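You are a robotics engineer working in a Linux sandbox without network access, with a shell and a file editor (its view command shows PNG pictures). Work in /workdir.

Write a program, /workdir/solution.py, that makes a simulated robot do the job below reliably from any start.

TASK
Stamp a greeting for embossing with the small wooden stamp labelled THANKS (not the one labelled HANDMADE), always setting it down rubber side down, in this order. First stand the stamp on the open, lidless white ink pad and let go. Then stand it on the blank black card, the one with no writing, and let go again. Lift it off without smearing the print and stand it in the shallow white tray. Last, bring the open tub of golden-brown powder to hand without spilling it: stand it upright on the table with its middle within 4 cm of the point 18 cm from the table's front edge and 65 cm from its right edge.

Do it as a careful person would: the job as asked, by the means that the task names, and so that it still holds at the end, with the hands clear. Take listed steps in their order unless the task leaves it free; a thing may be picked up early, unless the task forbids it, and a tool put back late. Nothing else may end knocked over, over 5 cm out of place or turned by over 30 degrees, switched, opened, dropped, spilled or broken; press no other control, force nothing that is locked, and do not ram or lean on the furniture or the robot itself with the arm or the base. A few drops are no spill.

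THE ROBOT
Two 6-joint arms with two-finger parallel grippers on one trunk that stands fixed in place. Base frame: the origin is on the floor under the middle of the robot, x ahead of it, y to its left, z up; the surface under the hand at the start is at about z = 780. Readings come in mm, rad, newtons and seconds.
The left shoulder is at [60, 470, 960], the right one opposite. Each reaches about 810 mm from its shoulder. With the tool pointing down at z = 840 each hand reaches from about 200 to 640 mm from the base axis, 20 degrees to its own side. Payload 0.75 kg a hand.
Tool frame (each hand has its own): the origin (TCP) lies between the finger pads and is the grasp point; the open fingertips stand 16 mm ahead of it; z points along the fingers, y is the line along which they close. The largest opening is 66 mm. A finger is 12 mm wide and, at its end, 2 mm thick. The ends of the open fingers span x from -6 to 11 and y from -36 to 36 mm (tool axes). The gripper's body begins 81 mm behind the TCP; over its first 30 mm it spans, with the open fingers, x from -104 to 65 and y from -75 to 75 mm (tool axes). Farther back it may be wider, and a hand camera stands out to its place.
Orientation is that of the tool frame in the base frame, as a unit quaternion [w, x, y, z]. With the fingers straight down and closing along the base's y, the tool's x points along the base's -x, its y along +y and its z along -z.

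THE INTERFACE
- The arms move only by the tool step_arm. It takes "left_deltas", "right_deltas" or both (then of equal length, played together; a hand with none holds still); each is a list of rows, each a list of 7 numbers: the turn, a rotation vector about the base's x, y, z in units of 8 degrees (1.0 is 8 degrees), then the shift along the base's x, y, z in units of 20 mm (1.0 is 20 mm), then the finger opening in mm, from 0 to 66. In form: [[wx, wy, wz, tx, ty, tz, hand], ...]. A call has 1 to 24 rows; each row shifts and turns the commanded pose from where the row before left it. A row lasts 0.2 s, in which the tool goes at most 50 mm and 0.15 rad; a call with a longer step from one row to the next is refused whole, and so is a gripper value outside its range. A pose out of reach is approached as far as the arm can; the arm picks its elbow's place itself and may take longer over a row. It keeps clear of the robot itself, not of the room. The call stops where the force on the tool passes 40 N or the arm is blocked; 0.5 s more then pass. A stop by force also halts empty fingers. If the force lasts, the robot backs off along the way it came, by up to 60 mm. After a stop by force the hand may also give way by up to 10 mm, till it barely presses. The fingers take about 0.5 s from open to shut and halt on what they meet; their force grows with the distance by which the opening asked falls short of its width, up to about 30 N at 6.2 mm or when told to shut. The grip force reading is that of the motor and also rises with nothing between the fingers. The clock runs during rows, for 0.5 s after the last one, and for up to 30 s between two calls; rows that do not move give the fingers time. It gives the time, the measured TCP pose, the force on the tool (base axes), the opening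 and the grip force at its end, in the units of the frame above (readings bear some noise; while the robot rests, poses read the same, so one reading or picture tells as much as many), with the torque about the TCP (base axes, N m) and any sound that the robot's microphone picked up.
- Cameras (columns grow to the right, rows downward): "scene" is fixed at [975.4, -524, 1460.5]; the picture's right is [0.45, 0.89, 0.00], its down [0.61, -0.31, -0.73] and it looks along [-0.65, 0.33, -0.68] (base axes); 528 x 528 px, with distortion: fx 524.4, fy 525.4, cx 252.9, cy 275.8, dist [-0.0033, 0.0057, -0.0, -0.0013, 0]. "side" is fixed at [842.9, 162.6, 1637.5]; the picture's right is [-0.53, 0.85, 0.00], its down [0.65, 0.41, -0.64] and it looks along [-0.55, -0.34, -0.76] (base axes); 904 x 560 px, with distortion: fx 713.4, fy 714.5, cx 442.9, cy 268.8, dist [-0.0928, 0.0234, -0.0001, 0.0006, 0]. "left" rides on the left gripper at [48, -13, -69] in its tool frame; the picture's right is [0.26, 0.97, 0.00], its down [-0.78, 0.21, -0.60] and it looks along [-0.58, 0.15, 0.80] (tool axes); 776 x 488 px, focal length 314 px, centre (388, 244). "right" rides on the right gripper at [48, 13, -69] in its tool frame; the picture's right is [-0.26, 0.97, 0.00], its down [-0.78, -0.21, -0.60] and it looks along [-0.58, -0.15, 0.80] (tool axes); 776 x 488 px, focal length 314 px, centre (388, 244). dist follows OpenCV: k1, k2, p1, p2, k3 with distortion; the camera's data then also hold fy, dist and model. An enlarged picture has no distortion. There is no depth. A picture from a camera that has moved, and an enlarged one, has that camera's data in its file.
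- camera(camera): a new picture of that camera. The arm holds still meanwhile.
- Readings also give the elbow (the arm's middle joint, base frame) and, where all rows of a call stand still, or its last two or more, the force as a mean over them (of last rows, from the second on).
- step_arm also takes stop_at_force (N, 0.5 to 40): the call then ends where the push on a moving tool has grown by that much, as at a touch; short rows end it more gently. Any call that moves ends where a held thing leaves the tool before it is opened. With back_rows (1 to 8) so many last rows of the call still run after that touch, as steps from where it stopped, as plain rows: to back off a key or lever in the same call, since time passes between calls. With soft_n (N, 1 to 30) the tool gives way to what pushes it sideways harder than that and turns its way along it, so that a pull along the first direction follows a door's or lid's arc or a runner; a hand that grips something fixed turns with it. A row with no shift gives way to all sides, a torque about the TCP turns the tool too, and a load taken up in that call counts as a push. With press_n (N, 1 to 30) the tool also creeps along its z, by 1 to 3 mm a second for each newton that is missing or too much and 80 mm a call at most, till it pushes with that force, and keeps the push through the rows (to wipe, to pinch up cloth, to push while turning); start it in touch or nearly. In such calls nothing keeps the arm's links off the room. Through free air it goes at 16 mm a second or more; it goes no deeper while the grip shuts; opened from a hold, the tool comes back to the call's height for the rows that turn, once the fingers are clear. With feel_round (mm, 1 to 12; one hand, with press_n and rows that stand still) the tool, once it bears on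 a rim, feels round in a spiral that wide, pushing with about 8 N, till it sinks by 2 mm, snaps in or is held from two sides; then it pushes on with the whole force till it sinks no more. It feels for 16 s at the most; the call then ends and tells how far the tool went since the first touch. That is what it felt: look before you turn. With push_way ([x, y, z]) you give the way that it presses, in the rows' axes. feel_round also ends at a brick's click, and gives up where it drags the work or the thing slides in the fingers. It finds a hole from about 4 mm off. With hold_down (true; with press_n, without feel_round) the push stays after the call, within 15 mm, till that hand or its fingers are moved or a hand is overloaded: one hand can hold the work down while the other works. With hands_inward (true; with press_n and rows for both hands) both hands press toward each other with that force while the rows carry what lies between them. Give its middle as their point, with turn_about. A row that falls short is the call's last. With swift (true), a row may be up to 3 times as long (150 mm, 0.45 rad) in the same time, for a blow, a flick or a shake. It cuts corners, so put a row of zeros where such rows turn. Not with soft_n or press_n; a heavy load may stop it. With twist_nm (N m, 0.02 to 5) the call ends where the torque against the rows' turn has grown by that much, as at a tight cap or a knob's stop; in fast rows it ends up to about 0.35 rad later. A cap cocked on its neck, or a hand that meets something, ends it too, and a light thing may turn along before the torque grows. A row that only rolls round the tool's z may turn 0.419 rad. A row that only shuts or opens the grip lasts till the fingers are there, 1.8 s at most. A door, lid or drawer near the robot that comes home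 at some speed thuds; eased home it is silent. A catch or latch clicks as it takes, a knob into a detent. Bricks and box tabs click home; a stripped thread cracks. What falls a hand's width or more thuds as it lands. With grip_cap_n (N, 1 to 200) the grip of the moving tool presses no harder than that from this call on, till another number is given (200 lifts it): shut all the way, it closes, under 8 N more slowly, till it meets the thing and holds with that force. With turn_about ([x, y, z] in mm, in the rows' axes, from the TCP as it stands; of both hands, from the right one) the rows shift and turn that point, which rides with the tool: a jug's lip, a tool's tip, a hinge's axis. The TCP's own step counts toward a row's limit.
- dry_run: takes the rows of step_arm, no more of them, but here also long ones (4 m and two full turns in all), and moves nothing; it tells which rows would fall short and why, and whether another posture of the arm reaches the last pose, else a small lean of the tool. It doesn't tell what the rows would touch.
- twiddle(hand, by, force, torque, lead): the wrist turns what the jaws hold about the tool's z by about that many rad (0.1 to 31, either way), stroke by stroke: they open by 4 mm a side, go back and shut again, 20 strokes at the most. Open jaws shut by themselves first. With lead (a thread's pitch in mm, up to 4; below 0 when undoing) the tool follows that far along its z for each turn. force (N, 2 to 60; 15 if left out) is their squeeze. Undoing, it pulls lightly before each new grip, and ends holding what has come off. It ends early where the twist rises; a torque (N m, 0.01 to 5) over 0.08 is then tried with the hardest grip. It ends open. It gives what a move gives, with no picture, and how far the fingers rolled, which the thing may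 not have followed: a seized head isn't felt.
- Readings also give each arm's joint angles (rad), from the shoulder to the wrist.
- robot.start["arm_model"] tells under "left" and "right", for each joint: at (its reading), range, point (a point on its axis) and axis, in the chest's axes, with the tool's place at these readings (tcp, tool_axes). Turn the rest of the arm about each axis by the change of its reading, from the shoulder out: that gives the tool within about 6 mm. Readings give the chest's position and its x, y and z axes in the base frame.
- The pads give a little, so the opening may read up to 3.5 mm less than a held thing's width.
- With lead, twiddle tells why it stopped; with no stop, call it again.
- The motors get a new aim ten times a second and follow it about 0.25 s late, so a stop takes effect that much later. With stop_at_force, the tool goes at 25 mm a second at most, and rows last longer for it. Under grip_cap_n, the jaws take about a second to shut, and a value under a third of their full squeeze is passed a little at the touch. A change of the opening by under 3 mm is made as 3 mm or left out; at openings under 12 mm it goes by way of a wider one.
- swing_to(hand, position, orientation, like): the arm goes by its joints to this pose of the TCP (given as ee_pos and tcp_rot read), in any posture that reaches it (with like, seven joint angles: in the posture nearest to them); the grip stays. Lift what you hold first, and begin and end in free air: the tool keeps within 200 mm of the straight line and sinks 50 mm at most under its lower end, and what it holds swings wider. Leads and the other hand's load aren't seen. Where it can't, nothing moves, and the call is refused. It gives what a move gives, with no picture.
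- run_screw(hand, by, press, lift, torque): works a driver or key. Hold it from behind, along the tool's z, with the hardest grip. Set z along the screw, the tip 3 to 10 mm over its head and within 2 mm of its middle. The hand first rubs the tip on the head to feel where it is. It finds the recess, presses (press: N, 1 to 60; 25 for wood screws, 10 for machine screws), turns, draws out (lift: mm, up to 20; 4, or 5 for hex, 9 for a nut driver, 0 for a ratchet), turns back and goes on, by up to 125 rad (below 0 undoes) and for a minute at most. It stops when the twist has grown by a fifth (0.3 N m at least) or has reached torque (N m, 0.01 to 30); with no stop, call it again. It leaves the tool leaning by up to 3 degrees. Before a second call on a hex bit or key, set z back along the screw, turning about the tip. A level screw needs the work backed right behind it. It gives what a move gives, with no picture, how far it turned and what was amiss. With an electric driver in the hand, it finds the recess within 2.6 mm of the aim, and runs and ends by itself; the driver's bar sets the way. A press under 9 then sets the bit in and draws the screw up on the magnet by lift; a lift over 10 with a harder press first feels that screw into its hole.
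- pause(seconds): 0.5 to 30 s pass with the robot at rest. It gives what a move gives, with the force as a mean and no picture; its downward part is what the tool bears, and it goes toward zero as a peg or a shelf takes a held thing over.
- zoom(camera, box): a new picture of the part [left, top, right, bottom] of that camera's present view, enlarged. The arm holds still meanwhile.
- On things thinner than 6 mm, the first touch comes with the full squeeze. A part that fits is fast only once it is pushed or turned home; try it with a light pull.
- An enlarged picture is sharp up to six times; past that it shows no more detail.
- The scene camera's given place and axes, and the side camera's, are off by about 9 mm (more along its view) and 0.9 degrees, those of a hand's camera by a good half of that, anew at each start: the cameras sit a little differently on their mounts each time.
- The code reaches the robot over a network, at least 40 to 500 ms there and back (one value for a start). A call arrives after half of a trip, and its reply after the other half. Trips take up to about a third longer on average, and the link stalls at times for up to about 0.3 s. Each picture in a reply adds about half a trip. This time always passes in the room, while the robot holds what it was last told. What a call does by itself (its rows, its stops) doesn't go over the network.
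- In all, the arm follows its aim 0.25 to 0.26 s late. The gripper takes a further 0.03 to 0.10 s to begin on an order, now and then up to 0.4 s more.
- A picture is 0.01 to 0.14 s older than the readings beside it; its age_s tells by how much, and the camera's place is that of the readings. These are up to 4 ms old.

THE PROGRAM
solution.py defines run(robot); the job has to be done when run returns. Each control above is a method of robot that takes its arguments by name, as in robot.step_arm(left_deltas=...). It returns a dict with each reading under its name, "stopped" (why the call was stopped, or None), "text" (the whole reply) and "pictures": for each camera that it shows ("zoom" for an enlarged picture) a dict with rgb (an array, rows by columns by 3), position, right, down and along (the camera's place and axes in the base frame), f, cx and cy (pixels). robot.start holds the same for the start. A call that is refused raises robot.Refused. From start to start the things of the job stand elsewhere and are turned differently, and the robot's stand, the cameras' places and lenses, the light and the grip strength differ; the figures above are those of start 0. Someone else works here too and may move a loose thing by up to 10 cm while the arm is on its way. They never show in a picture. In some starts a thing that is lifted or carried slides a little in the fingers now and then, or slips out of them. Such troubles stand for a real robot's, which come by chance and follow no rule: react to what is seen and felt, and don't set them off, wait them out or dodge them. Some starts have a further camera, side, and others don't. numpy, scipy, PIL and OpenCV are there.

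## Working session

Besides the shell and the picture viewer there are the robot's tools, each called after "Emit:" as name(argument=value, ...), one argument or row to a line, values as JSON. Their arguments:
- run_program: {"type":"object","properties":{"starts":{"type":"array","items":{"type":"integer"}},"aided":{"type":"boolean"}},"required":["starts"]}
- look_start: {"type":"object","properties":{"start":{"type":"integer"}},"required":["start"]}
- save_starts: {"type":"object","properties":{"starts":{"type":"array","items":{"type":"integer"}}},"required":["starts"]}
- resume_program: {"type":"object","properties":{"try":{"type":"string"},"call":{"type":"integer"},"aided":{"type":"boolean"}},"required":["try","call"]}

Start 0 reads:
time: 0.0
left_ee_pos: [289.4, -15.3, 976.9]
left_tcp_rot: [-0.003, 0.001, 1.0, 0.006]
left_wrist_force: [0.0, 0.4, -0.1]
left_ft_torque: [0.02, -0.03, 0.04]
left_gripper_width: 65.9
left_finger_force: 0.2
left_joint angles: [1.129, 0.712, 0.0, 0.764, 0.0, 1.681, 1.127]
left_elbow: [163.0, 252.0, 1148.0]
right_ee_pos: [363.6, -413.6, 1054.2]
right_tcp_rot: [-0.004, 0.0, 1.0, -0.002]
right_wrist_force: [-0.2, -0.3, -0.3]
right_ft_torque: [-0.01, -0.06, 0.0]
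right_gripper_width: 65.9
right_finger_force: 0.0
right_joint angles: [0.185, -0.161, 0.0, 1.77, -0.002, 1.543, 0.183]
right_elbow: [71.0, -467.8, 1266.0]
chest position: [-0.0, -0.0, 959.7]
chest axes: [[1.0, -0.0002, 0.0], [0.0002, 1.0, 0.0], [0.0, 0.0, 1.0]]
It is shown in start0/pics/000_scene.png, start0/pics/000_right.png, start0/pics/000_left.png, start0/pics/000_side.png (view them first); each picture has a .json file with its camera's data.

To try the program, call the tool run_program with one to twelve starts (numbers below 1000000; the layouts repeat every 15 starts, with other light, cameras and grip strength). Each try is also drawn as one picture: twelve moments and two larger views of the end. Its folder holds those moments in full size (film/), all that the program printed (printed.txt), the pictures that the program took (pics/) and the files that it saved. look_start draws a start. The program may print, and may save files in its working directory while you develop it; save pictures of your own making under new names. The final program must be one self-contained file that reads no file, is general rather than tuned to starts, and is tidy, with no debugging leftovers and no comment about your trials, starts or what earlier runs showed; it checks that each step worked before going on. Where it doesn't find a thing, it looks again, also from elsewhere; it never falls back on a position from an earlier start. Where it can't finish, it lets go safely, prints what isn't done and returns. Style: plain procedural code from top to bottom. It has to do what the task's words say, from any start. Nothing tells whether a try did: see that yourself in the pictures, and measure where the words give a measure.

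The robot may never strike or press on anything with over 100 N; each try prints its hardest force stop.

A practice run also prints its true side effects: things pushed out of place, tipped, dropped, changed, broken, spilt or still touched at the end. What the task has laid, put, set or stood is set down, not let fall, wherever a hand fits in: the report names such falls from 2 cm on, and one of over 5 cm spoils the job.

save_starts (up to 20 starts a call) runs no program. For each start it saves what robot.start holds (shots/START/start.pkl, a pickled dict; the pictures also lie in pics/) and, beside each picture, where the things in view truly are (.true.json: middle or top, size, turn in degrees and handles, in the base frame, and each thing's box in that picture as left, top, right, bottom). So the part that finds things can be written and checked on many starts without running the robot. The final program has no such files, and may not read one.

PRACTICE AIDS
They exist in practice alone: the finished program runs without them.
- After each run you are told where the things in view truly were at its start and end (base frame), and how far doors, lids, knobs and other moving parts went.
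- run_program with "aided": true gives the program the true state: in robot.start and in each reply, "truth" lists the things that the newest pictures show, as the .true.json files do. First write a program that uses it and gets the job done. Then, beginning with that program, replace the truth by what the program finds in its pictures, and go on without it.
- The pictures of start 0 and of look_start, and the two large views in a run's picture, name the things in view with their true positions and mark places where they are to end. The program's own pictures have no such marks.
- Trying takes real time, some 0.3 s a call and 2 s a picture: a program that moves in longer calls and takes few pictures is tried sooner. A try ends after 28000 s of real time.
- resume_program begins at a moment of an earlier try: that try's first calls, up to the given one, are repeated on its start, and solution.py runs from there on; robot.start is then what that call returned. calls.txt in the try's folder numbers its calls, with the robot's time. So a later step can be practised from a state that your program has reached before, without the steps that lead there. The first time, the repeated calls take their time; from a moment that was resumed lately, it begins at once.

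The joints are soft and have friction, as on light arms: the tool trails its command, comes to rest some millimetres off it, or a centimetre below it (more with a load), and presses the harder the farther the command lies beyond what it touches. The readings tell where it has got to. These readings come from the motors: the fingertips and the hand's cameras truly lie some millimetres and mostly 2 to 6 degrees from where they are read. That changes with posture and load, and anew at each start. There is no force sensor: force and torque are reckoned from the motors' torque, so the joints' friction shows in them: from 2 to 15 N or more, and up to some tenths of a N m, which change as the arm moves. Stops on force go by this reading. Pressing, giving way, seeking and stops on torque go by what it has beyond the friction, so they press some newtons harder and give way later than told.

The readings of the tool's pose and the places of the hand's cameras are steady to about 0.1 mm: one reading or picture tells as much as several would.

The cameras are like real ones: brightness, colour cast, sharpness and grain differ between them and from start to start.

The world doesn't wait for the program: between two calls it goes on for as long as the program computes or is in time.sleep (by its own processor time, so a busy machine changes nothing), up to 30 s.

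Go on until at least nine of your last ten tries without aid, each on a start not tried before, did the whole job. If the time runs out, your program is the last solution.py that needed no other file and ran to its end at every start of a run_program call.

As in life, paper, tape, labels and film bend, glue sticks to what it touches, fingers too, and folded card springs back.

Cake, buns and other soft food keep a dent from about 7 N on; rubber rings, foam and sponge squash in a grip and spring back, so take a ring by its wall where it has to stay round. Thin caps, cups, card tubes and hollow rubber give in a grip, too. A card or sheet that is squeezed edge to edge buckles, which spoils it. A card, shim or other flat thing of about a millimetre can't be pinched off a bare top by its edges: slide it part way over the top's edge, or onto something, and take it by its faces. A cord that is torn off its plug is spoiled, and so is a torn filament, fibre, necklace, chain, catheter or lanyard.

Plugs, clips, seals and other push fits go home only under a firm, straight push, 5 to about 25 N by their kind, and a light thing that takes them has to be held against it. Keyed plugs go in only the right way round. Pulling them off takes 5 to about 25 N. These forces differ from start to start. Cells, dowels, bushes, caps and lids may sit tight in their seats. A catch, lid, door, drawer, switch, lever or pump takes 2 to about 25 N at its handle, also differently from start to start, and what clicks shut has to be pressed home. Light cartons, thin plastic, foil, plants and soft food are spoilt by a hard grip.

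```bash
cd /workdir; ls -laR . | head -50; cat start0/pics/*.json; nproc; free -g; python3 -c "import cv2, scipy, numpy, PIL; print(cv2.__version__, scipy.__version__, numpy.__version__, PIL.__version__)"; python3 --version; pip list 2>/dev/null
```

```text
.:
total 16
drwxr-xr-x  4 agent agent 4096 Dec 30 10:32 .
drwxr-xr-x 22 root  root  4096 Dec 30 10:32 ..
drwxr-xr-x  2 agent agent 4096 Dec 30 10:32 pics
drwxr-xr-x  3 agent agent 4096 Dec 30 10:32 start0

./pics:
total 8
drwxr-xr-x 2 agent agent 4096 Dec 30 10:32 .
drwxr-xr-x 4 agent agent 4096 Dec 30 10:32 ..

./start0:
total 12
drwxr-xr-x 3 agent agent 4096 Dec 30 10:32 .
drwxr-xr-x 4 agent agent 4096 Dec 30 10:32 ..
drwxr-xr-x 2 agent agent 4096 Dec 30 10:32 pics

./start0/pics:
total 2228
drwxr-xr-x 2 agent agent   4096 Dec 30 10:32 .
drwxr-xr-x 3 agent agent   4096 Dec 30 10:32 ..
-rw-r--r-- 1 agent agent    195 Jan  1  1970 000_left.json
-rw-r--r-- 1 agent agent 513950 Jan  1  1970 000_left.png
-rw-r--r-- 1 agent agent    199 Jan  1  1970 000_right.json
-rw-r--r-- 1 agent agent 512063 Jan  1  1970 000_right.png
-rw-r--r-- 1 agent agent    272 Jan  1  1970 000_scene.json
-rw-r--r-- 1 agent agent 501879 Jan  1  1970 000_scene.png
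-rw-r--r-- 1 agent agent    275 Jan  1  1970 000_side.json
-rw-r--r-- 1 agent agent 720876 Jan  1  1970 000_side.png
{"position": [242.1, -29.4, 1046.6], "right": [-0.2542, 0.967, 0.0147], "down": [0.7793, 0.1957, 0.5953], "along": [0.5728, 0.1628, -0.8034], "f": 313.6, "cx": 388.0, "cy": 244.0, "age_s": 0.052}{"position": [316.1, -401.2, 1124.9], "right": [0.2559, 0.9667, -0.0046], "down": [0.7811, -0.2039, 0.5901], "along": [0.5695, -0.1546, -0.8074], "f": 313.6, "cx": 388.0, "cy": 244.0, "age_s": 0.042}{"position": [975.4, -524.0, 1460.5], "right": [0.4528, 0.8916, 0.0], "down": [0.6089, -0.3092, -0.7305], "along": [-0.6513, 0.3307, -0.683], "f": 524.4, "cx": 252.9, "cy": 275.8, "fy": 525.4, "dist": [-0.0033, 0.0057, -0.0, -0.0013, 0], "model": "radial", "age_s": 0.053}{"position": [842.9, 162.6, 1637.5], "right": [-0.5317, 0.8469, 0.0], "down": [0.6473, 0.4064, -0.6449], "along": [-0.5462, -0.3429, -0.7643], "f": 713.4, "cx": 442.9, "cy": 268.8, "fy": 714.5, "dist": [-0.0928, 0.0234, -0.0001, 0.0006, 0], "model": "radial", "age_s": 0.048}2
               total        used        free      shared  buff/cache   available
Mem:               3           0           3           0           0           3
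Swap:              0           0           0
4.12.0 1.16.1 2.3.5 12.3.0
Python 3.13.15
```

View /workdir/start0/pics/000_scene.png

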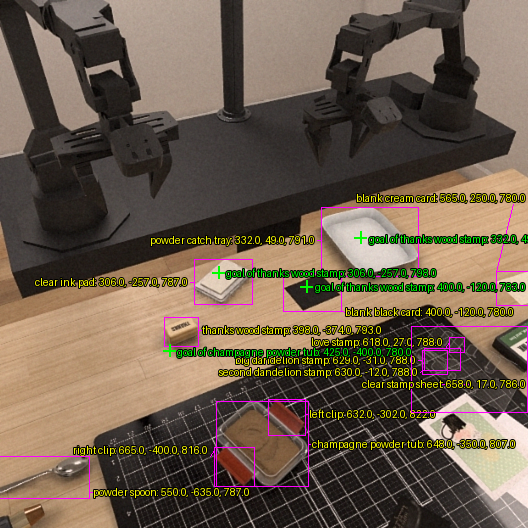

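View /workdir/start0/pics/000_side.png

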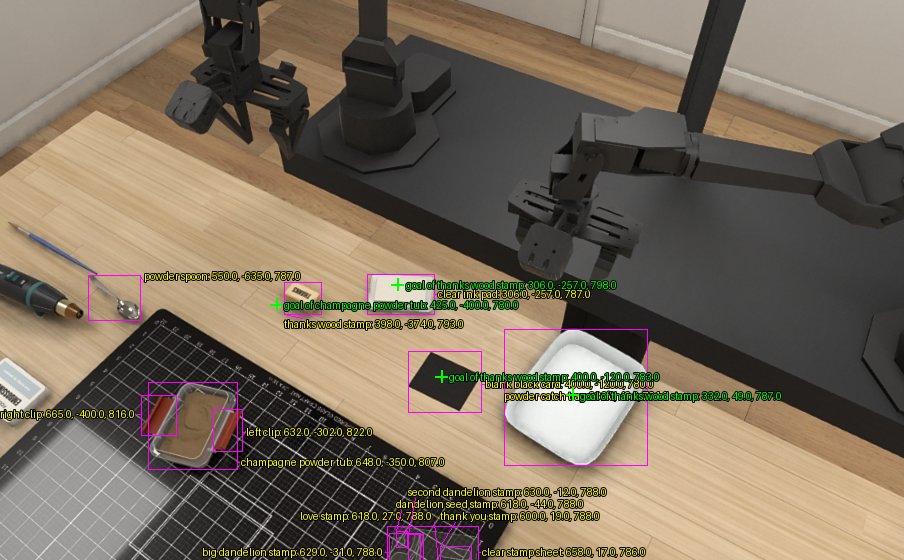

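View /workdir/start0/pics/000_left.png

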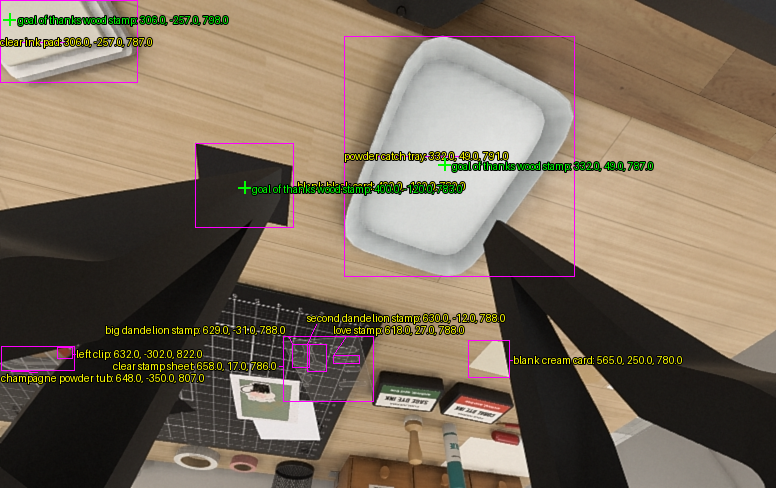

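View /workdir/start0/pics/000_right.png

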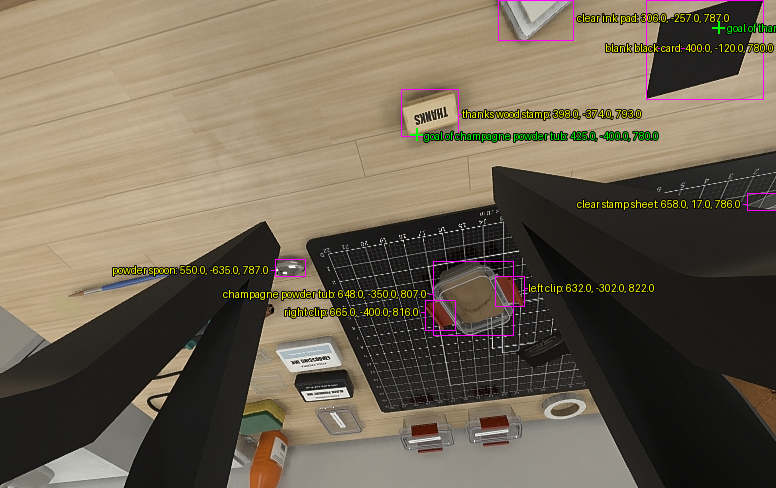

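Emit:
save_starts(
  starts=[0,1,2,3,4,5,6,7,8,9,10,11,12,13,14,15,16,17,18,19],
)

```text
shots/0: start.pkl, pics/000_scene.true.json, pics/000_right.true.json, pics/000_left.true.json, pics/000_side.true.json
shots/1: start.pkl, pics/000_scene.true.json, pics/000_right.true.json, pics/000_left.true.json, pics/000_side.true.json
shots/2: start.pkl, pics/000_scene.true.json, pics/000_right.true.json, pics/000_left.true.json, pics/000_side.true.json
shots/3: start.pkl, pics/000_scene.true.json, pics/000_right.true.json, pics/000_left.true.json, pics/000_side.true.json
shots/4: start.pkl, pics/000_scene.true.json, pics/000_right.true.json, pics/000_left.true.json, pics/000_side.true.json
shots/5: start.pkl, pics/000_scene.true.json, pics/000_right.true.json, pics/000_left.true.json, pics/000_side.true.json
shots/6: start.pkl, pics/000_scene.true.json, pics/000_right.true.json, pics/000_left.true.json, pics/000_side.true.json
shots/7: start.pkl, pics/000_scene.true.json, pics/000_right.true.json, pics/000_left.true.json, pics/000_side.true.json
shots/8: start.pkl, pics/000_scene.true.json, pics/000_right.true.json, pics/000_left.true.json, pics/000_side.true.json
shots/9: start.pkl, pics/000_scene.true.json, pics/000_right.true.json, pics/000_left.true.json, pics/000_side.true.json
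shots/10: start.pkl, pics/000_scene.true.json, pics/000_right.true.json, pics/000_left.true.json, pics/000_side.true.json
shots/11: start.pkl, pics/000_scene.true.json, pics/000_right.true.json, pics/000_left.true.json, pics/000_side.true.json
shots/12: start.pkl, pics/000_scene.true.json, pics/000_right.true.json, pics/000_left.true.json, pics/000_side.true.json
shots/13: start.pkl, pics/000_scene.true.json, pics/000_right.true.json, pics/000_left.true.json, pics/000_side.true.json
shots/14: start.pkl, pics/000_scene.true.json, pics/000_right.true.json, pics/000_left.true.json, pics/000_side.true.json
shots/15: start.pkl, pics/000_scene.true.json, pics/000_right.true.json, pics/000_left.true.json, pics/000_side.true.json
shots/16: start.pkl, pics/000_scene.true.json, pics/000_right.true.json, pics/000_left.true.json, pics/000_side.true.json
shots/17: start.pkl, pics/000_scene.true.json, pics/000_right.true.json, pics/000_left.true.json, pics/000_side.true.json
shots/18: start.pkl, pics/000_scene.true.json, pics/000_right.true.json, pics/000_left.true.json, pics/000_side.true.json
shots/19: start.pkl, pics/000_scene.true.json, pics/000_right.true.json, pics/000_left.true.json, pics/000_side.true.json
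```

```bash
cd /workdir; ls -R shots/0; cat shots/0/pics/000_scene.true.json; python3 -c "
import pickle
d=pickle.load(open('shots/0/start.pkl','rb'))
for k,v in d.items():
    if k=='pictures':
        for c,p in v.items(): print(c,{a:(b if a!='rgb' else b.shape) for a,b in p.items()})
    else: print(k,':',v)
"
```

```text
shots/0:
pics
start.pkl

shots/0/pics:
000_left.json
000_left.png
000_left.true.json
000_right.json
000_right.png
000_right.true.json
000_scene.json
000_scene.png
000_scene.true.json
000_side.json
000_side.png
000_side.true.json
{"time_s": 0.0, "things": [{"name": "thanks wood stamp", "centre": [398.0, -374.0, 793.0], "size": [50.0, 28.0, 26.0], "yaw": -87.0, "tilt": 0, "foot_top_z": [780.0, 806.0], "box": [164, 317, 198, 346]}, {"name": "clear ink pad", "centre": [306.0, -257.0, 787.0], "size": [98.0, 68.0, 15.0], "yaw": -61.0, "tilt": 0, "foot_top_z": [780.0, 795.0], "box": [194, 259, 252, 304]}, {"name": "blank black card", "centre": [400.0, -120.0, 780.0], "corners": [[435.0, -159.0, 780.0], [431.0, -77.0, 780.0], [365.0, -81.0, 780.0], [369.0, -163.0, 780.0]], "top_z": 780.0, "own_corners": [[365.0, -81.0, 780.0], [369.0, -163.0, 780.0], [435.0, -159.0, 780.0], [431.0, -77.0, 780.0]], "lies_open": 1.0, "box": [283, 273, 341, 311]}, {"name": "powder catch tray", "centre": [332.0, 49.0, 791.0], "size": [189.0, 140.0, 21.0], "yaw": -5.0, "tilt": 0, "foot_top_z": [780.0, 801.0], "box": [321, 207, 418, 276]}, {"name": "champagne powder tub", "centre": [648.0, -350.0, 807.0], "size": [77.0, 110.0, 42.0], "yaw": -72.0, "tilt": 0, "foot_top_z": [786.0, 828.0], "box": [216, 401, 308, 486]}, {"name": "table front strip", "top": [375.0, -250.0, 780.0], "size": [1400.0, 240.0], "yaw": -90.0}, {"name": "thank you stamp", "centre": [600.0, 19.0, 788.0], "size":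 [34.0, 23.0, 3.0], "yaw": -90.0, "tilt": 0, "foot_top_z": [787.0, 790.0]}, {"name": "left clip", "centre": [632.0, -302.0, 822.0], "handles": [[630.0, -297.0, 824.0]], "moves": "turns", "axis": [-0.95, -0.32, 0.0], "pivot": [635.0, -311.0, 816.0], "now": 62.0, "shut_open": [0.0, 95.0], "box": [268, 399, 305, 435]}, {"name": "right clip", "centre": [665.0, -400.0, 816.0], "handles": [[666.0, -406.0, 814.0]], "moves": "turns", "axis": [0.95, 0.32, 0.0], "pivot": [661.0, -390.0, 816.0], "now": 96.0, "shut_open": [0.0, 95.0], "box": [214, 447, 254, 486]}, {"name": "love stamp", "centre": [618.0, 27.0, 788.0], "size": [34.0, 23.0, 3.0], "yaw": -90.0, "tilt": 0, "foot_top_z": [787.0, 790.0], "box": [449, 337, 464, 352]}, {"name": "dandelion seed stamp", "centre": [618.0, -44.0, 788.0], "size": [11.0, 21.0, 3.0], "yaw": -90.0, "tilt": 0, "foot_top_z": [787.0, 790.0]}, {"name": "powder spoon", "centre": [550.0, -635.0, 787.0], "size": [140.0, 29.0, 14.0], "yaw": 82.0, "tilt": 0, "foot_top_z": [780.0, 794.0], "handles": [[547.0, -654.0, 787.0]], "box": [-19, 456, 89, 498]}, {"name": "big dandelion stamp", "centre": [629.0, -31.0, 788.0], "size": [23.0, 52.0, 3.0], "yaw": -90.0, "tilt": 0, "foot_top_z": [787.0, 790.0], "box": [422, 350, 447, 374]}, {"name": "second dandelion stamp", "centre": [630.0, -12.0, 788.0], "size": [33.0, 57.0, 3.0], "yaw": -90.0, "tilt": 0, "foot_top_z": [787.0, 790.0], "box": [424, 348, 460, 370]}, {"name": "clear stamp sheet", "centre": [658.0, 17.0, 786.0], "size": [102.0, 152.0, 1.0], "yaw": -66.0, "tilt": 0, "foot_top_z": [786.0, 787.0], "box": [411, 326, 527, 412]}, {"name": "blank cream card", "centre": [565.0, 250.0, 780.0], "corners": [[601.0, 292.0, 780.0], [535.0, 297.0, 780.0], [529.0, 207.0, 780.0], [595.0, 203.0, 780.0]], "top_z": 780.0, "own_corners":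 [[535.0, 297.0, 780.0], [529.0, 207.0, 780.0], [595.0, 203.0, 780.0], [601.0, 292.0, 780.0]], "lies_open": 1.0, "box": [496, 271, 530, 305]}]}stopped : None
text : time: 0.0
left_ee_pos: [289.4, -15.3, 976.9]
left_tcp_rot: [-0.003, 0.001, 1.0, 0.006]
left_wrist_force: [0.0, 0.4, -0.1]
left_ft_torque: [0.02, -0.03, 0.04]
left_gripper_width: 65.9
left_finger_force: 0.2
left_joint angles: [1.129, 0.712, 0.0, 0.764, 0.0, 1.681, 1.127]
left_elbow: [163.0, 252.0, 1148.0]
right_ee_pos: [363.6, -413.6, 1054.2]
right_tcp_rot: [-0.004, 0.0, 1.0, -0.002]
right_wrist_force: [-0.2, -0.3, -0.3]
right_ft_torque: [-0.01, -0.06, 0.0]
right_gripper_width: 65.9
right_finger_force: 0.0
right_joint angles: [0.185, -0.161, 0.0, 1.77, -0.002, 1.543, 0.183]
right_elbow: [71.0, -467.8, 1266.0]
chest position: [-0.0, -0.0, 959.7]
chest axes: [[1.0, -0.0002, 0.0], [0.0002, 1.0, 0.0], [0.0, 0.0, 1.0]]
time : 0.0
left_ee_pos : [289.4, -15.3, 976.9]
left_tcp_rot : [-0.003, 0.001, 1.0, 0.006]
left_wrist_force : [0.0, 0.4, -0.1]
left_ft_torque : [0.02, -0.03, 0.04]
left_gripper_width : 65.9
left_finger_force : 0.2
left_joint angles : [1.129, 0.712, 0.0, 0.764, 0.0, 1.681, 1.127]
left_elbow : [163.0, 252.0, 1148.0]
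right_ee_pos : [363.6, -413.6, 1054.2]
right_tcp_rot : [-0.004, 0.0, 1.0, -0.002]
right_wrist_force : [-0.2, -0.3, -0.3]
right_ft_torque : [-0.01, -0.06, 0.0]
right_gripper_width : 65.9
right_finger_force : 0.0
right_joint angles : [0.185, -0.161, 0.0, 1.77, -0.002, 1.543, 0.183]
right_elbow : [71.0, -467.8, 1266.0]
chest position : [-0.0, -0.0, 959.7]
chest axes : [[1.0, -0.0002, 0.0], [0.0002, 1.0, 0.0], [0.0, 0.0, 1.0]]
scene {'position': array([ 975.4, -524. , 1460.5]), 'right': array([0.4528, 0.8916, 0.    ]), 'down': array([ 0.6089, -0.3092, -0.7305]), 'along': array([-0.6513,  0.3307, -0.683 ]), 'f': 524.4, 'cx': 252.9, 'cy': 275.8, 'fy': 525.4, 'dist': array([-0.0033,  0.0057, -0.    , -0.0013,  0.    ]), 'model': 'radial', 'age_s': 0.053, 'rgb': (528, 528, 3)}
right {'position': array([ 316.1, -401.2, 1124.9]), 'right': array([ 0.2559,  0.9667, -0.0046]), 'down': array([ 0.7811, -0.2039,  0.5901]), 'along': array([ 0.5695, -0.1546, -0.8074]), 'f': 313.6, 'cx': 388.0, 'cy': 244.0, 'age_s': 0.042, 'rgb': (488, 776, 3)}
left {'position': array([ 242.1,  -29.4, 1046.6]), 'right': array([-0.2542,  0.967 ,  0.0147]), 'down': array([0.7793, 0.1957, 0.5953]), 'along': array([ 0.5728,  0.1628, -0.8034]), 'f': 313.6, 'cx': 388.0, 'cy': 244.0, 'age_s': 0.052, 'rgb': (488, 776, 3)}
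side {'position': array([ 842.9,  162.6, 1637.5]), 'right': array([-0.5317,  0.8469,  0.    ]), 'down': array([ 0.6473,  0.4064, -0.6449]), 'along': array([-0.5462, -0.3429, -0.7643]), 'f': 713.4, 'cx': 442.9, 'cy': 268.8, 'fy': 714.5, 'dist': array([-0.0928,  0.0234, -0.0001,  0.0006,  0.    ]), 'model': 'radial', 'age_s': 0.048, 'rgb': (560, 904, 3)}
arm_model : {'left': {'at': [1.12923, 0.71192, 0.0, 0.76376, 0.00017, 1.68023, 1.12696], 'range': [[-3.05433, 3.05433], [-1.81514, 1.22173], [0.0, 0.0], [0.03491, 3.10669], [-3.05433, 3.05433], [-1.8326, 2.19911], [-3.05433, 3.05433]], 'point': [[60.0, 470.0, -48.0], [60.0, 470.0, 0.0], [60.0, 470.0, 0.0], [163.0, 252.0, 188.2], [248.1, 72.0, 207.2], [290.7, -18.0, 216.7], [290.0, -16.6, 112.0]], 'axis': [[0.0, 0.0, -1.0], [0.9041, 0.4274, 0.0], [0.0, 0.0, 0.0], [0.9041, 0.4274, 0.0], [-0.4254, 0.9, -0.0949], [0.9041, 0.4274, -0.0001], [0.0062, -0.013, 0.9999]], 'slides': [False, False, False, False, False, False, False], 'tcp': [289.5, -15.4, 17.0], 'tool_axes': [[-1.0, 0.0014, 0.0055], [0.0015, 0.9999, 0.013], [-0.0054, 0.013, -0.9999]]}, 'right': {'at': [0.18466, -0.16005, 0.0, 1.76924, -0.00122, 1.5427, 0.18343], 'range': [[-3.05433, 3.05433], [-1.81514, 1.22173], [0.0, 0.0], [0.03491, 3.10669], [-3.05433, 3.05433], [-1.8326, 2.19911], [-3.05433, 3.05433]], 'point': [[60.0, -470.0, -48.1], [60.0, -470.0, 0.0], [60.0, -470.0, 0.0], [70.8, -468.0, 305.7], [267.3, -431.3, 298.0], [365.5, -412.9, 294.1], [364.5, -413.3, 189.4]], 'axis': [[0.0, 0.0, 1.0], [-0.1836, 0.983, 0.0], [0.0, 0.0, 0.0], [-0.1836, 0.983, 0.0], [0.9823, 0.1834, -0.0384], [-0.1836, 0.983, -0.0013], [-0.01, -0.0032, -0.9999]], 'slides': [False, False, False, False, False, False, False], 'tcp': [363.6, -413.6, 94.4], 'tool_axes': [[-1.0, -0.0005, 0.0092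], [-0.0005, 1.0, -0.0032], [-0.0092, -0.0032, -1.0]]}}
```

```bash
cd /workdir; cat > summ.py <<'E'
import json,glob,pickle,sys
for s in range(20):
    T={}
    for f in glob.glob(f'shots/{s}/pics/*.true.json'):
        for t in json.load(open(f))['things']:
            T[t['name']]=t
    d=pickle.load(open(f'shots/{s}/start.pkl','rb'))
    print('---',s,list(d['pictures']),d['left_ee_pos'],d['right_ee_pos'],d['chest position'],d['chest axes'][0], d['pictures']['scene']['position'])
    for n in ['thanks wood stamp','handmade wood stamp','clear ink pad','blank black card','powder catch tray','champagne powder tub','table front strip','left clip','right clip']:
        if n in T:
            t=T[n]; print('   ',n,t.get('centre',t.get('top')),t.get('size'),t.get('yaw'),t.get('now',''),t.get('corners',''))
    if s<3: print(sorted(T))
E
python3 summ.py
```

```text
--- 0 ['scene', 'right', 'left', 'side'] [289.4, -15.3, 976.9] [363.6, -413.6, 1054.2] [-0.0, -0.0, 959.7] [1.0, -0.0002, 0.0] [ 975.4 -524.  1460.5]
    thanks wood stamp [398.0, -374.0, 793.0] [50.0, 28.0, 26.0] -87.0  
    clear ink pad [306.0, -257.0, 787.0] [98.0, 68.0, 15.0] -61.0  
    blank black card [400.0, -120.0, 780.0] None None  [[435.0, -159.0, 780.0], [431.0, -77.0, 780.0], [365.0, -81.0, 780.0], [369.0, -163.0, 780.0]]
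    powder catch tray [332.0, 49.0, 791.0] [189.0, 140.0, 21.0] -5.0  
    champagne powder tub [648.0, -350.0, 807.0] [77.0, 110.0, 42.0] -72.0  
    table front strip [375.0, -250.0, 780.0] [1400.0, 240.0] -90.0  
    left clip [632.0, -302.0, 822.0] None None 62.0 
    right clip [665.0, -400.0, 816.0] None None 96.0 
['big dandelion stamp', 'blank black card', 'blank cream card', 'champagne powder tub', 'clear ink pad', 'clear stamp sheet', 'dandelion seed stamp', 'left clip', 'love stamp', 'powder catch tray', 'powder spoon', 'right clip', 'second dandelion stamp', 'table front strip', 'thank you stamp', 'thanks wood stamp']
--- 1 ['scene', 'right', 'left', 'side'] [290.3, 1.8, 1039.2] [423.7, -374.6, 1036.0] [-0.0, 0.2, 960.0] [1.0, 0.0, 0.0] [ 838.6  251.1 1549.9]
    thanks wood stamp [438.0, -215.0, 793.0] [50.0, 28.0, 26.0] 27.0  
    clear ink pad [312.0, -153.0, 787.0] [98.0, 68.0, 15.0] -86.0  
    blank black card [350.0, -20.0, 780.0] None None  [[385.0, -59.0, 780.0], [381.0, 23.0, 780.0], [315.0, 19.0, 780.0], [319.0, -63.0, 780.0]]
    powder catch tray [332.0, 186.0, 791.0] [189.0, 140.0, 21.0] 155.0  
    champagne powder tub [547.0, -239.0, 807.0] [77.0, 110.0, 42.0] 116.0  
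    table front strip [325.0, -150.0, 780.0] [1400.0, 240.0] -90.0  
    left clip [569.0, -285.0, 822.0] None None 62.0 
    right clip [524.0, -192.0, 816.0] None None 96.0 
['big dandelion stamp', 'blank black card', 'champagne powder tub', 'clear ink lid', 'clear ink pad', 'heat tool', 'heat tool switch', 'hello stamp', 'left clip', 'love stamp', 'powder catch tray', 'powder spoon', 'right clip', 'second dandelion stamp', 'table front strip', 'thanks wood stamp']
--- 2 ['scene', 'right', 'left', 'side'] [286.2, -43.4, 976.2] [295.4, -412.7, 1042.3] [-0.0, -0.1, 960.1] [1.0, 0.0, 0.0] [ 893.3 -276.4 1681.5]
    thanks wood stamp [408.0, -272.0, 793.0] [50.0, 28.0, 26.0] -96.0  
    clear ink pad [285.0, -282.0, 787.0] [98.0, 68.0, 15.0] -85.0  
    blank black card [400.0, -120.0, 780.0] None None  [[435.0, -159.0, 780.0], [431.0, -77.0, 780.0], [365.0, -81.0, 780.0], [369.0, -163.0, 780.0]]
    powder catch tray [329.0, 140.0, 791.0] [189.0, 140.0, 21.0] 29.0  
    champagne powder tub [660.0, -341.0, 807.0] [77.0, 110.0, 42.0] 36.0  
    table front strip [375.0, -250.0, 780.0] [1400.0, 240.0] -90.0  
    left clip [619.0, -370.0, 822.0] None None 62.0 
['big dandelion stamp', 'blank black card', 'champagne powder tub', 'clear ink pad', 'clear stamp sheet', 'hello stamp', 'left clip', 'love stamp', 'powder catch tray', 'powder spoon', 'puffball stamp', 'second dandelion stamp', 'table front strip', 'thank you stamp', 'thanks wood stamp', 'wish stamp']
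--- 3 ['scene', 'right', 'left', 'side'] [354.2, -1.3, 975.9] [407.0, -437.6, 1063.2] [0.0, -0.0, 960.0] [1.0, -0.0002, 0.0] [ 841.9 -655.2 1504.7]
    thanks wood stamp [433.0, -294.0, 793.0] [50.0, 28.0, 26.0] -20.0  
    clear ink pad [371.0, -175.0, 787.0] [98.0, 68.0, 15.0] -95.0  
    blank black card [450.0, -70.0, 780.0] None None  [[485.0, -109.0, 780.0], [481.0, -27.0, 780.0], [415.0, -31.0, 780.0], [419.0, -113.0, 780.0]]
    powder catch tray [386.0, 133.0, 791.0] [189.0, 140.0, 21.0] -175.0  
    champagne powder tub [685.0, -322.0, 807.0] [77.0, 110.0, 42.0] 163.0  
    table front strip [425.0, -200.0, 780.0] [1400.0, 240.0] -90.0  
    left clip [734.0, -337.0, 822.0] None None 62.0 
    right clip [635.0, -307.0, 816.0] None None 96.0 
--- 4 ['scene', 'right', 'left', 'side'] [353.8, -0.5, 975.8] [422.5, -334.0, 1005.1] [0.0, 0.0, 960.0] [1.0, 0.0, 0.0] [ 719.2  550.6 1558.4]
    thanks wood stamp [489.0, -222.0, 793.0] [50.0, 28.0, 26.0] -13.0  
    clear ink pad [340.0, -116.0, 787.0] [98.0, 68.0, 15.0] 66.0  
    blank black card [450.0, -70.0, 780.0] None None  [[485.0, -109.0, 780.0], [481.0, -27.0, 780.0], [415.0, -31.0, 780.0], [419.0, -113.0, 780.0]]
    powder catch tray [465.0, 160.0, 791.0] [189.0, 140.0, 21.0] 68.0  
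    champagne powder tub [689.0, -335.0, 807.0] [77.0, 110.0, 42.0] 151.0  
    table front strip [425.0, -200.0, 780.0] [1400.0, 240.0] -90.0  
    left clip [733.0, -360.0, 822.0] None None 62.0 
    right clip [643.0, -309.0, 816.0] None None 96.0 
--- 5 ['scene', 'right', 'left', 'side'] [395.9, 470.9, 1036.8] [389.4, -457.3, 1079.5] [-0.1, 0.1, 960.1] [1.0, -0.0002, 0.0] [ 958.1  950.1 1729.3]
    thanks wood stamp [494.0, -236.0, 793.0] [50.0, 28.0, 26.0] -15.0  
    handmade wood stamp [660.0, 450.0, 793.0] [50.0, 28.0, 26.0] -98.0  
    clear ink pad [289.0, -323.0, 787.0] [98.0, 68.0, 15.0] 179.0  
    blank black card [400.0, -120.0, 780.0] None None  [[435.0, -159.0, 780.0], [431.0, -77.0, 780.0], [365.0, -81.0, 780.0], [369.0, -163.0, 780.0]]
    powder catch tray [314.0, 30.0, 791.0] [189.0, 140.0, 21.0] -102.0  
    champagne powder tub [667.0, -381.0, 807.0] [77.0, 110.0, 42.0] 71.0  
    table front strip [375.0, -250.0, 780.0] [1400.0, 240.0] -90.0  
    left clip [651.0, -429.0, 822.0] None None 62.0 
    right clip [684.0, -331.0, 816.0] None None 96.0 
--- 6 ['scene', 'right', 'left', 'side'] [290.4, -4.1, 1044.9] [278.5, -396.6, 1058.5] [0.1, -0.1, 960.0] [1.0, 0.0, 0.0] [ 730.8 -715.2 1457.3]
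    thanks wood stamp [418.0, -335.0, 793.0] [50.0, 28.0, 26.0] -12.0  
    clear ink pad [273.0, -234.0, 787.0] [98.0, 68.0, 15.0] -179.0  
    blank black card [350.0, -70.0, 780.0] None None  [[385.0, -109.0, 780.0], [381.0, -27.0, 780.0], [315.0, -31.0, 780.0], [319.0, -113.0, 780.0]]
    powder catch tray [373.0, 109.0, 791.0] [189.0, 140.0, 21.0] 72.0  
    champagne powder tub [630.0, -327.0, 807.0] [77.0, 110.0, 42.0] -17.0  
    table front strip [325.0, -200.0, 780.0] [1400.0, 240.0] -90.0  
    left clip [581.0, -312.0, 822.0] None None 62.0 
--- 7 ['scene', 'right', 'left', 'side'] [354.0, 7.2, 975.9] [295.5, -373.2, 1071.8] [0.1, -0.1, 960.1] [1.0, 0.0, 0.0] [ 852.  -356.8 1631.4]
    thanks wood stamp [487.0, -324.0, 793.0] [50.0, 28.0, 26.0] -13.0  
    clear ink pad [294.0, -235.0, 787.0] [98.0, 68.0, 15.0] 24.0  
    blank black card [400.0, -120.0, 780.0] None None  [[435.0, -159.0, 780.0], [431.0, -77.0, 780.0], [365.0, -81.0, 780.0], [369.0, -163.0, 780.0]]
    powder catch tray [451.0, 66.0, 791.0] [189.0, 140.0, 21.0] 73.0  
    champagne powder tub [623.0, -339.0, 807.0] [77.0, 110.0, 42.0] 111.0  
    table front strip [375.0, -250.0, 780.0] [1400.0, 240.0] -90.0  
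--- 8 ['scene', 'right', 'left', 'side'] [288.5, -23.7, 976.8] [396.4, -365.5, 1094.7] [0.1, -0.1, 960.2] [1.0, -0.0002, 0.0] [ 778.9  631.5 1396. ]
    thanks wood stamp [373.0, -288.0, 793.0] [50.0, 28.0, 26.0] -44.0  
    clear ink pad [288.0, -182.0, 787.0] [98.0, 68.0, 15.0] -13.0  
    blank black card [350.0, -70.0, 780.0] None None  [[385.0, -109.0, 780.0], [381.0, -27.0, 780.0], [315.0, -31.0, 780.0], [319.0, -113.0, 780.0]]
    powder catch tray [379.0, 168.0, 791.0] [189.0, 140.0, 21.0] 86.0  
    champagne powder tub [659.0, -328.0, 807.0] [77.0, 110.0, 42.0] -93.0  
    table front strip [325.0, -200.0, 780.0] [1400.0, 240.0] -90.0  
    left clip [662.0, -277.0, 822.0] None None 62.0 
    right clip [656.0, -381.0, 816.0] None None 96.0 
--- 9 ['scene', 'right', 'left', 'side'] [353.3, 19.5, 976.9] [407.2, -360.9, 1025.8] [-0.0, -0.0, 960.0] [1.0, 0.0, 0.0] [ 809.3 -666.2 1498.6]
    thanks wood stamp [521.0, -160.0, 793.0] [50.0, 28.0, 26.0] -143.0  
    clear ink pad [335.0, -194.0, 787.0] [98.0, 68.0, 15.0] -144.0  
    blank black card [450.0, -70.0, 780.0] None None  [[485.0, -109.0, 780.0], [481.0, -27.0, 780.0], [415.0, -31.0, 780.0], [419.0, -113.0, 780.0]]
    powder catch tray [467.0, 119.0, 791.0] [189.0, 140.0, 21.0] 142.0  
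    champagne powder tub [749.0, -272.0, 807.0] [77.0, 110.0, 42.0] 75.0  
    table front strip [425.0, -200.0, 780.0] [1400.0, 240.0] -90.0  
    left clip [736.0, -321.0, 822.0] None None 62.0 
--- 10 ['scene', 'right', 'left', 'side'] [285.4, 53.0, 1065.1] [403.3, -330.1, 1036.5] [0.0, -0.1, 960.1] [1.0, 0.0, 0.0] [ 359.6  664.  1535.4]
    thanks wood stamp [282.0, -68.0, 793.0] [50.0, 28.0, 26.0] -169.0  
    clear ink pad [405.0, -165.0, 787.0] [98.0, 68.0, 15.0] 100.0  
    blank black card [350.0, -20.0, 780.0] None None  [[385.0, -59.0, 780.0], [381.0, 23.0, 780.0], [315.0, 19.0, 780.0], [319.0, -63.0, 780.0]]
    powder catch tray [344.0, 191.0, 791.0] [189.0, 140.0, 21.0] -97.0  
    champagne powder tub [697.0, -225.0, 807.0] [77.0, 110.0, 42.0] -141.0  
    table front strip [325.0, -150.0, 780.0] [1400.0, 240.0] -90.0  
    left clip [737.0, -193.0, 822.0] None None 62.0 
    right clip [656.0, -258.0, 816.0] None None 96.0 
--- 11 ['scene', 'right', 'left', 'side'] [353.4, 21.2, 977.3] [326.6, -320.8, 1037.8] [0.1, 0.2, 960.1] [1.0, 0.0, 0.0] [ 870.4 -514.5 1549.6]
    thanks wood stamp [351.0, -218.0, 793.0] [50.0, 28.0, 26.0] -68.0  
    clear ink pad [244.0, -131.0, 787.0] [98.0, 68.0, 15.0] 10.0  
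    blank black card [350.0, -70.0, 780.0] None None  [[385.0, -109.0, 780.0], [381.0, -27.0, 780.0], [315.0, -31.0, 780.0], [319.0, -113.0, 780.0]]
    powder catch tray [294.0, 197.0, 791.0] [189.0, 140.0, 21.0] 124.0  
    champagne powder tub [698.0, -266.0, 807.0] [77.0, 110.0, 42.0] -85.0  
    table front strip [325.0, -200.0, 780.0] [1400.0, 240.0] -90.0  
--- 12 ['scene', 'right', 'left', 'side'] [288.9, 24.4, 1045.9] [415.7, -355.5, 1083.7] [0.1, 0.1, 960.0] [1.0, -0.0002, 0.0] [ 839.7 -351.8 1535.3]
    thanks wood stamp [396.0, -235.0, 793.0] [50.0, 28.0, 26.0] -78.0  
    clear ink pad [282.0, -78.0, 787.0] [98.0, 68.0, 15.0] -172.0  
    blank black card [400.0, -20.0, 780.0] None None  [[435.0, -59.0, 780.0], [431.0, 23.0, 780.0], [365.0, 19.0, 780.0], [369.0, -63.0, 780.0]]
    powder catch tray [413.0, 159.0, 791.0] [189.0, 140.0, 21.0] 139.0  
    champagne powder tub [600.0, -200.0, 807.0] [77.0, 110.0, 42.0] -16.0  
    table front strip [375.0, -150.0, 780.0] [1400.0, 240.0] -90.0  
    left clip [551.0, -186.0, 822.0] None None 62.0 
    right clip [650.0, -215.0, 816.0] None None 96.0 
--- 13 ['scene', 'right', 'left', 'side'] [289.3, -13.7, 976.8] [348.8, -406.0, 1099.3] [0.1, -0.0, 960.1] [1.0, -0.0002, 0.0] [ 889.8  530.7 1371.2]
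    thanks wood stamp [458.0, -269.0, 793.0] [50.0, 28.0, 26.0] -23.0  
    clear ink pad [323.0, -223.0, 787.0] [98.0, 68.0, 15.0] 38.0  
    blank black card [400.0, -120.0, 780.0] None None  [[435.0, -159.0, 780.0], [431.0, -77.0, 780.0], [365.0, -81.0, 780.0], [369.0, -163.0, 780.0]]
    powder catch tray [334.0, 138.0, 791.0] [189.0, 140.0, 21.0] 20.0  
    champagne powder tub [645.0, -367.0, 807.0] [77.0, 110.0, 42.0] 80.0  
    table front strip [375.0, -250.0, 780.0] [1400.0, 240.0] -90.0  
    left clip [636.0, -417.0, 822.0] None None 62.0 
    right clip [654.0, -315.0, 816.0] None None 96.0 
--- 14 ['scene', 'right', 'left', 'side'] [289.0, -19.7, 976.7] [367.1, -457.1, 1037.9] [0.1, -0.1, 960.1] [1.0, 0.0, 0.0] [ 868.4 -802.2 1867.5]
    thanks wood stamp [541.0, -333.0, 793.0] [50.0, 28.0, 26.0] -155.0  
    clear ink pad [418.0, -238.0, 787.0] [98.0, 68.0, 15.0] 12.0  
    blank black card [450.0, -120.0, 780.0] None None  [[485.0, -159.0, 780.0], [481.0, -77.0, 780.0], [415.0, -81.0, 780.0], [419.0, -163.0, 780.0]]
    powder catch tray [420.0, 117.0, 791.0] [189.0, 140.0, 21.0] 99.0  
    champagne powder tub [657.0, -280.0, 807.0] [77.0, 110.0, 42.0] 47.0  
    table front strip [425.0, -250.0, 780.0] [1400.0, 240.0] -90.0  
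    left clip [622.0, -317.0, 822.0] None None 62.0 
--- 15 ['scene', 'right', 'left', 'side'] [395.9, 470.9, 1036.9] [330.8, -442.5, 1042.2] [-0.1, -0.0, 959.9] [1.0, -0.0002, 0.0] [-214.7 -185.7 1667.2]
    thanks wood stamp [398.0, -374.0, 793.0] [50.0, 28.0, 26.0] -87.0  
    handmade wood stamp [660.0, 450.0, 793.0] [50.0, 28.0, 26.0] -98.0  
    clear ink pad [306.0, -257.0, 787.0] [98.0, 68.0, 15.0] -61.0  
    blank black card [400.0, -120.0, 780.0] None None  [[435.0, -159.0, 780.0], [431.0, -77.0, 780.0], [365.0, -81.0, 780.0], [369.0, -163.0, 780.0]]
    powder catch tray [332.0, 49.0, 791.0] [189.0, 140.0, 21.0] -5.0  
    champagne powder tub [648.0, -350.0, 807.0] [77.0, 110.0, 42.0] -72.0  
    table front strip [375.0, -250.0, 780.0] [1400.0, 240.0] -90.0  
    left clip [632.0, -302.0, 822.0] None None 62.0 
    right clip [665.0, -400.0, 816.0] None None 96.0 
--- 16 ['scene', 'right', 'left', 'side'] [348.6, 63.6, 1034.9] [350.7, -322.8, 1071.1] [-0.0, 0.0, 959.9] [1.0, -0.0002, 0.0] [-248.1 -414.7 1394. ]
    thanks wood stamp [438.0, -215.0, 793.0] [50.0, 28.0, 26.0] 27.0  
    clear ink pad [312.0, -153.0, 787.0] [98.0, 68.0, 15.0] -86.0  
    blank black card [350.0, -20.0, 780.0] None None  [[385.0, -59.0, 780.0], [381.0, 23.0, 780.0], [315.0, 19.0, 780.0], [319.0, -63.0, 780.0]]
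    powder catch tray [332.0, 186.0, 791.0] [189.0, 140.0, 21.0] 155.0  
    champagne powder tub [547.0, -239.0, 807.0] [77.0, 110.0, 42.0] 116.0  
    table front strip [325.0, -150.0, 780.0] [1400.0, 240.0] -90.0  
    left clip [569.0, -285.0, 822.0] None None 62.0 
    right clip [524.0, -192.0, 816.0] None None 96.0 
--- 17 ['scene', 'right', 'left', 'side'] [288.8, -19.0, 976.7] [319.3, -319.2, 1065.1] [0.0, 0.1, 960.0] [1.0, 0.0, 0.0] [ 730.4 -794.3 1407.4]
    thanks wood stamp [408.0, -272.0, 793.0] [50.0, 28.0, 26.0] -96.0  
    clear ink pad [285.0, -282.0, 787.0] [98.0, 68.0, 15.0] -85.0  
    blank black card [400.0, -120.0, 780.0] None None  [[435.0, -159.0, 780.0], [431.0, -77.0, 780.0], [365.0, -81.0, 780.0], [369.0, -163.0, 780.0]]
    powder catch tray [329.0, 140.0, 791.0] [189.0, 140.0, 21.0] 29.0  
    champagne powder tub [660.0, -341.0, 807.0] [77.0, 110.0, 42.0] 36.0  
    table front strip [375.0, -250.0, 780.0] [1400.0, 240.0] -90.0  
    left clip [619.0, -370.0, 822.0] None None 62.0 
--- 18 ['scene', 'right', 'left', 'side'] [353.5, 20.7, 1009.3] [358.8, -291.3, 1069.1] [0.1, 0.0, 960.1] [1.0, 0.0, 0.0] [1036.6   58.8 1565.4]
    thanks wood stamp [433.0, -294.0, 793.0] [50.0, 28.0, 26.0] -20.0  
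    clear ink pad [371.0, -175.0, 787.0] [98.0, 68.0, 15.0] -94.0  
    blank black card [450.0, -70.0, 780.0] None None  [[485.0, -109.0, 780.0], [481.0, -27.0, 780.0], [415.0, -31.0, 780.0], [419.0, -113.0, 780.0]]
    powder catch tray [386.0, 133.0, 791.0] [189.0, 140.0, 21.0] -175.0  
    champagne powder tub [685.0, -322.0, 807.0] [77.0, 110.0, 42.0] 163.0  
    table front strip [425.0, -200.0, 780.0] [1400.0, 240.0] -90.0  
    right clip [635.0, -307.0, 816.0] None None 96.0 
--- 19 ['scene', 'right', 'left', 'side'] [350.0, 49.0, 977.0] [335.8, -250.1, 1094.3] [0.0, 0.1, 959.9] [1.0, -0.0002, 0.0] [1038.5  -59.6 1625.7]
    thanks wood stamp [489.0, -222.0, 793.0] [50.0, 28.0, 26.0] -13.0  
    clear ink pad [340.0, -116.0, 787.0] [98.0, 68.0, 15.0] 66.0  
    blank black card [450.0, -70.0, 780.0] None None  [[485.0, -109.0, 780.0], [481.0, -27.0, 780.0], [415.0, -31.0, 780.0], [419.0, -113.0, 780.0]]
    powder catch tray [465.0, 160.0, 791.0] [189.0, 140.0, 21.0] 68.0  
    champagne powder tub [689.0, -335.0, 807.0] [77.0, 110.0, 42.0] 151.0  
    table front strip [425.0, -200.0, 780.0] [1400.0, 240.0] -90.0  
    right clip [643.0, -309.0, 816.0] None None 96.0 
```

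```bash
cd /workdir; cat > mont.py <<'E'
import pickle,cv2,numpy as np,sys
def mont(ims,cols):
    h=max(i.shape[0] for i in ims);w=max(i.shape[1] for i in ims)
    rows=(len(ims)+cols-1)//cols
    M=np.zeros((rows*h,cols*w,3),np.uint8)
    for k,i in enumerate(ims):
        M[k//cols*h:k//cols*h+i.shape[0],k%cols*w:k%cols*w+i.shape[1]]=i
    return M
if __name__=='__main__':
    for cam,cols in (('scene',4),):
        ims=[]
        for s in range(16):
            d=pickle.load(open(f'shots/{s}/start.pkl','rb'))
            im=d['pictures'][cam]['rgb'][:,:,::-1].copy()
            cv2.putText(im,str(s),(5,25),0,1,(0,255,255),2)
            ims.append(im)
        cv2.imwrite(f'pics/m_{cam}.png',mont(ims,cols))
E
python3 mont.py
```

```text
(no output)
```

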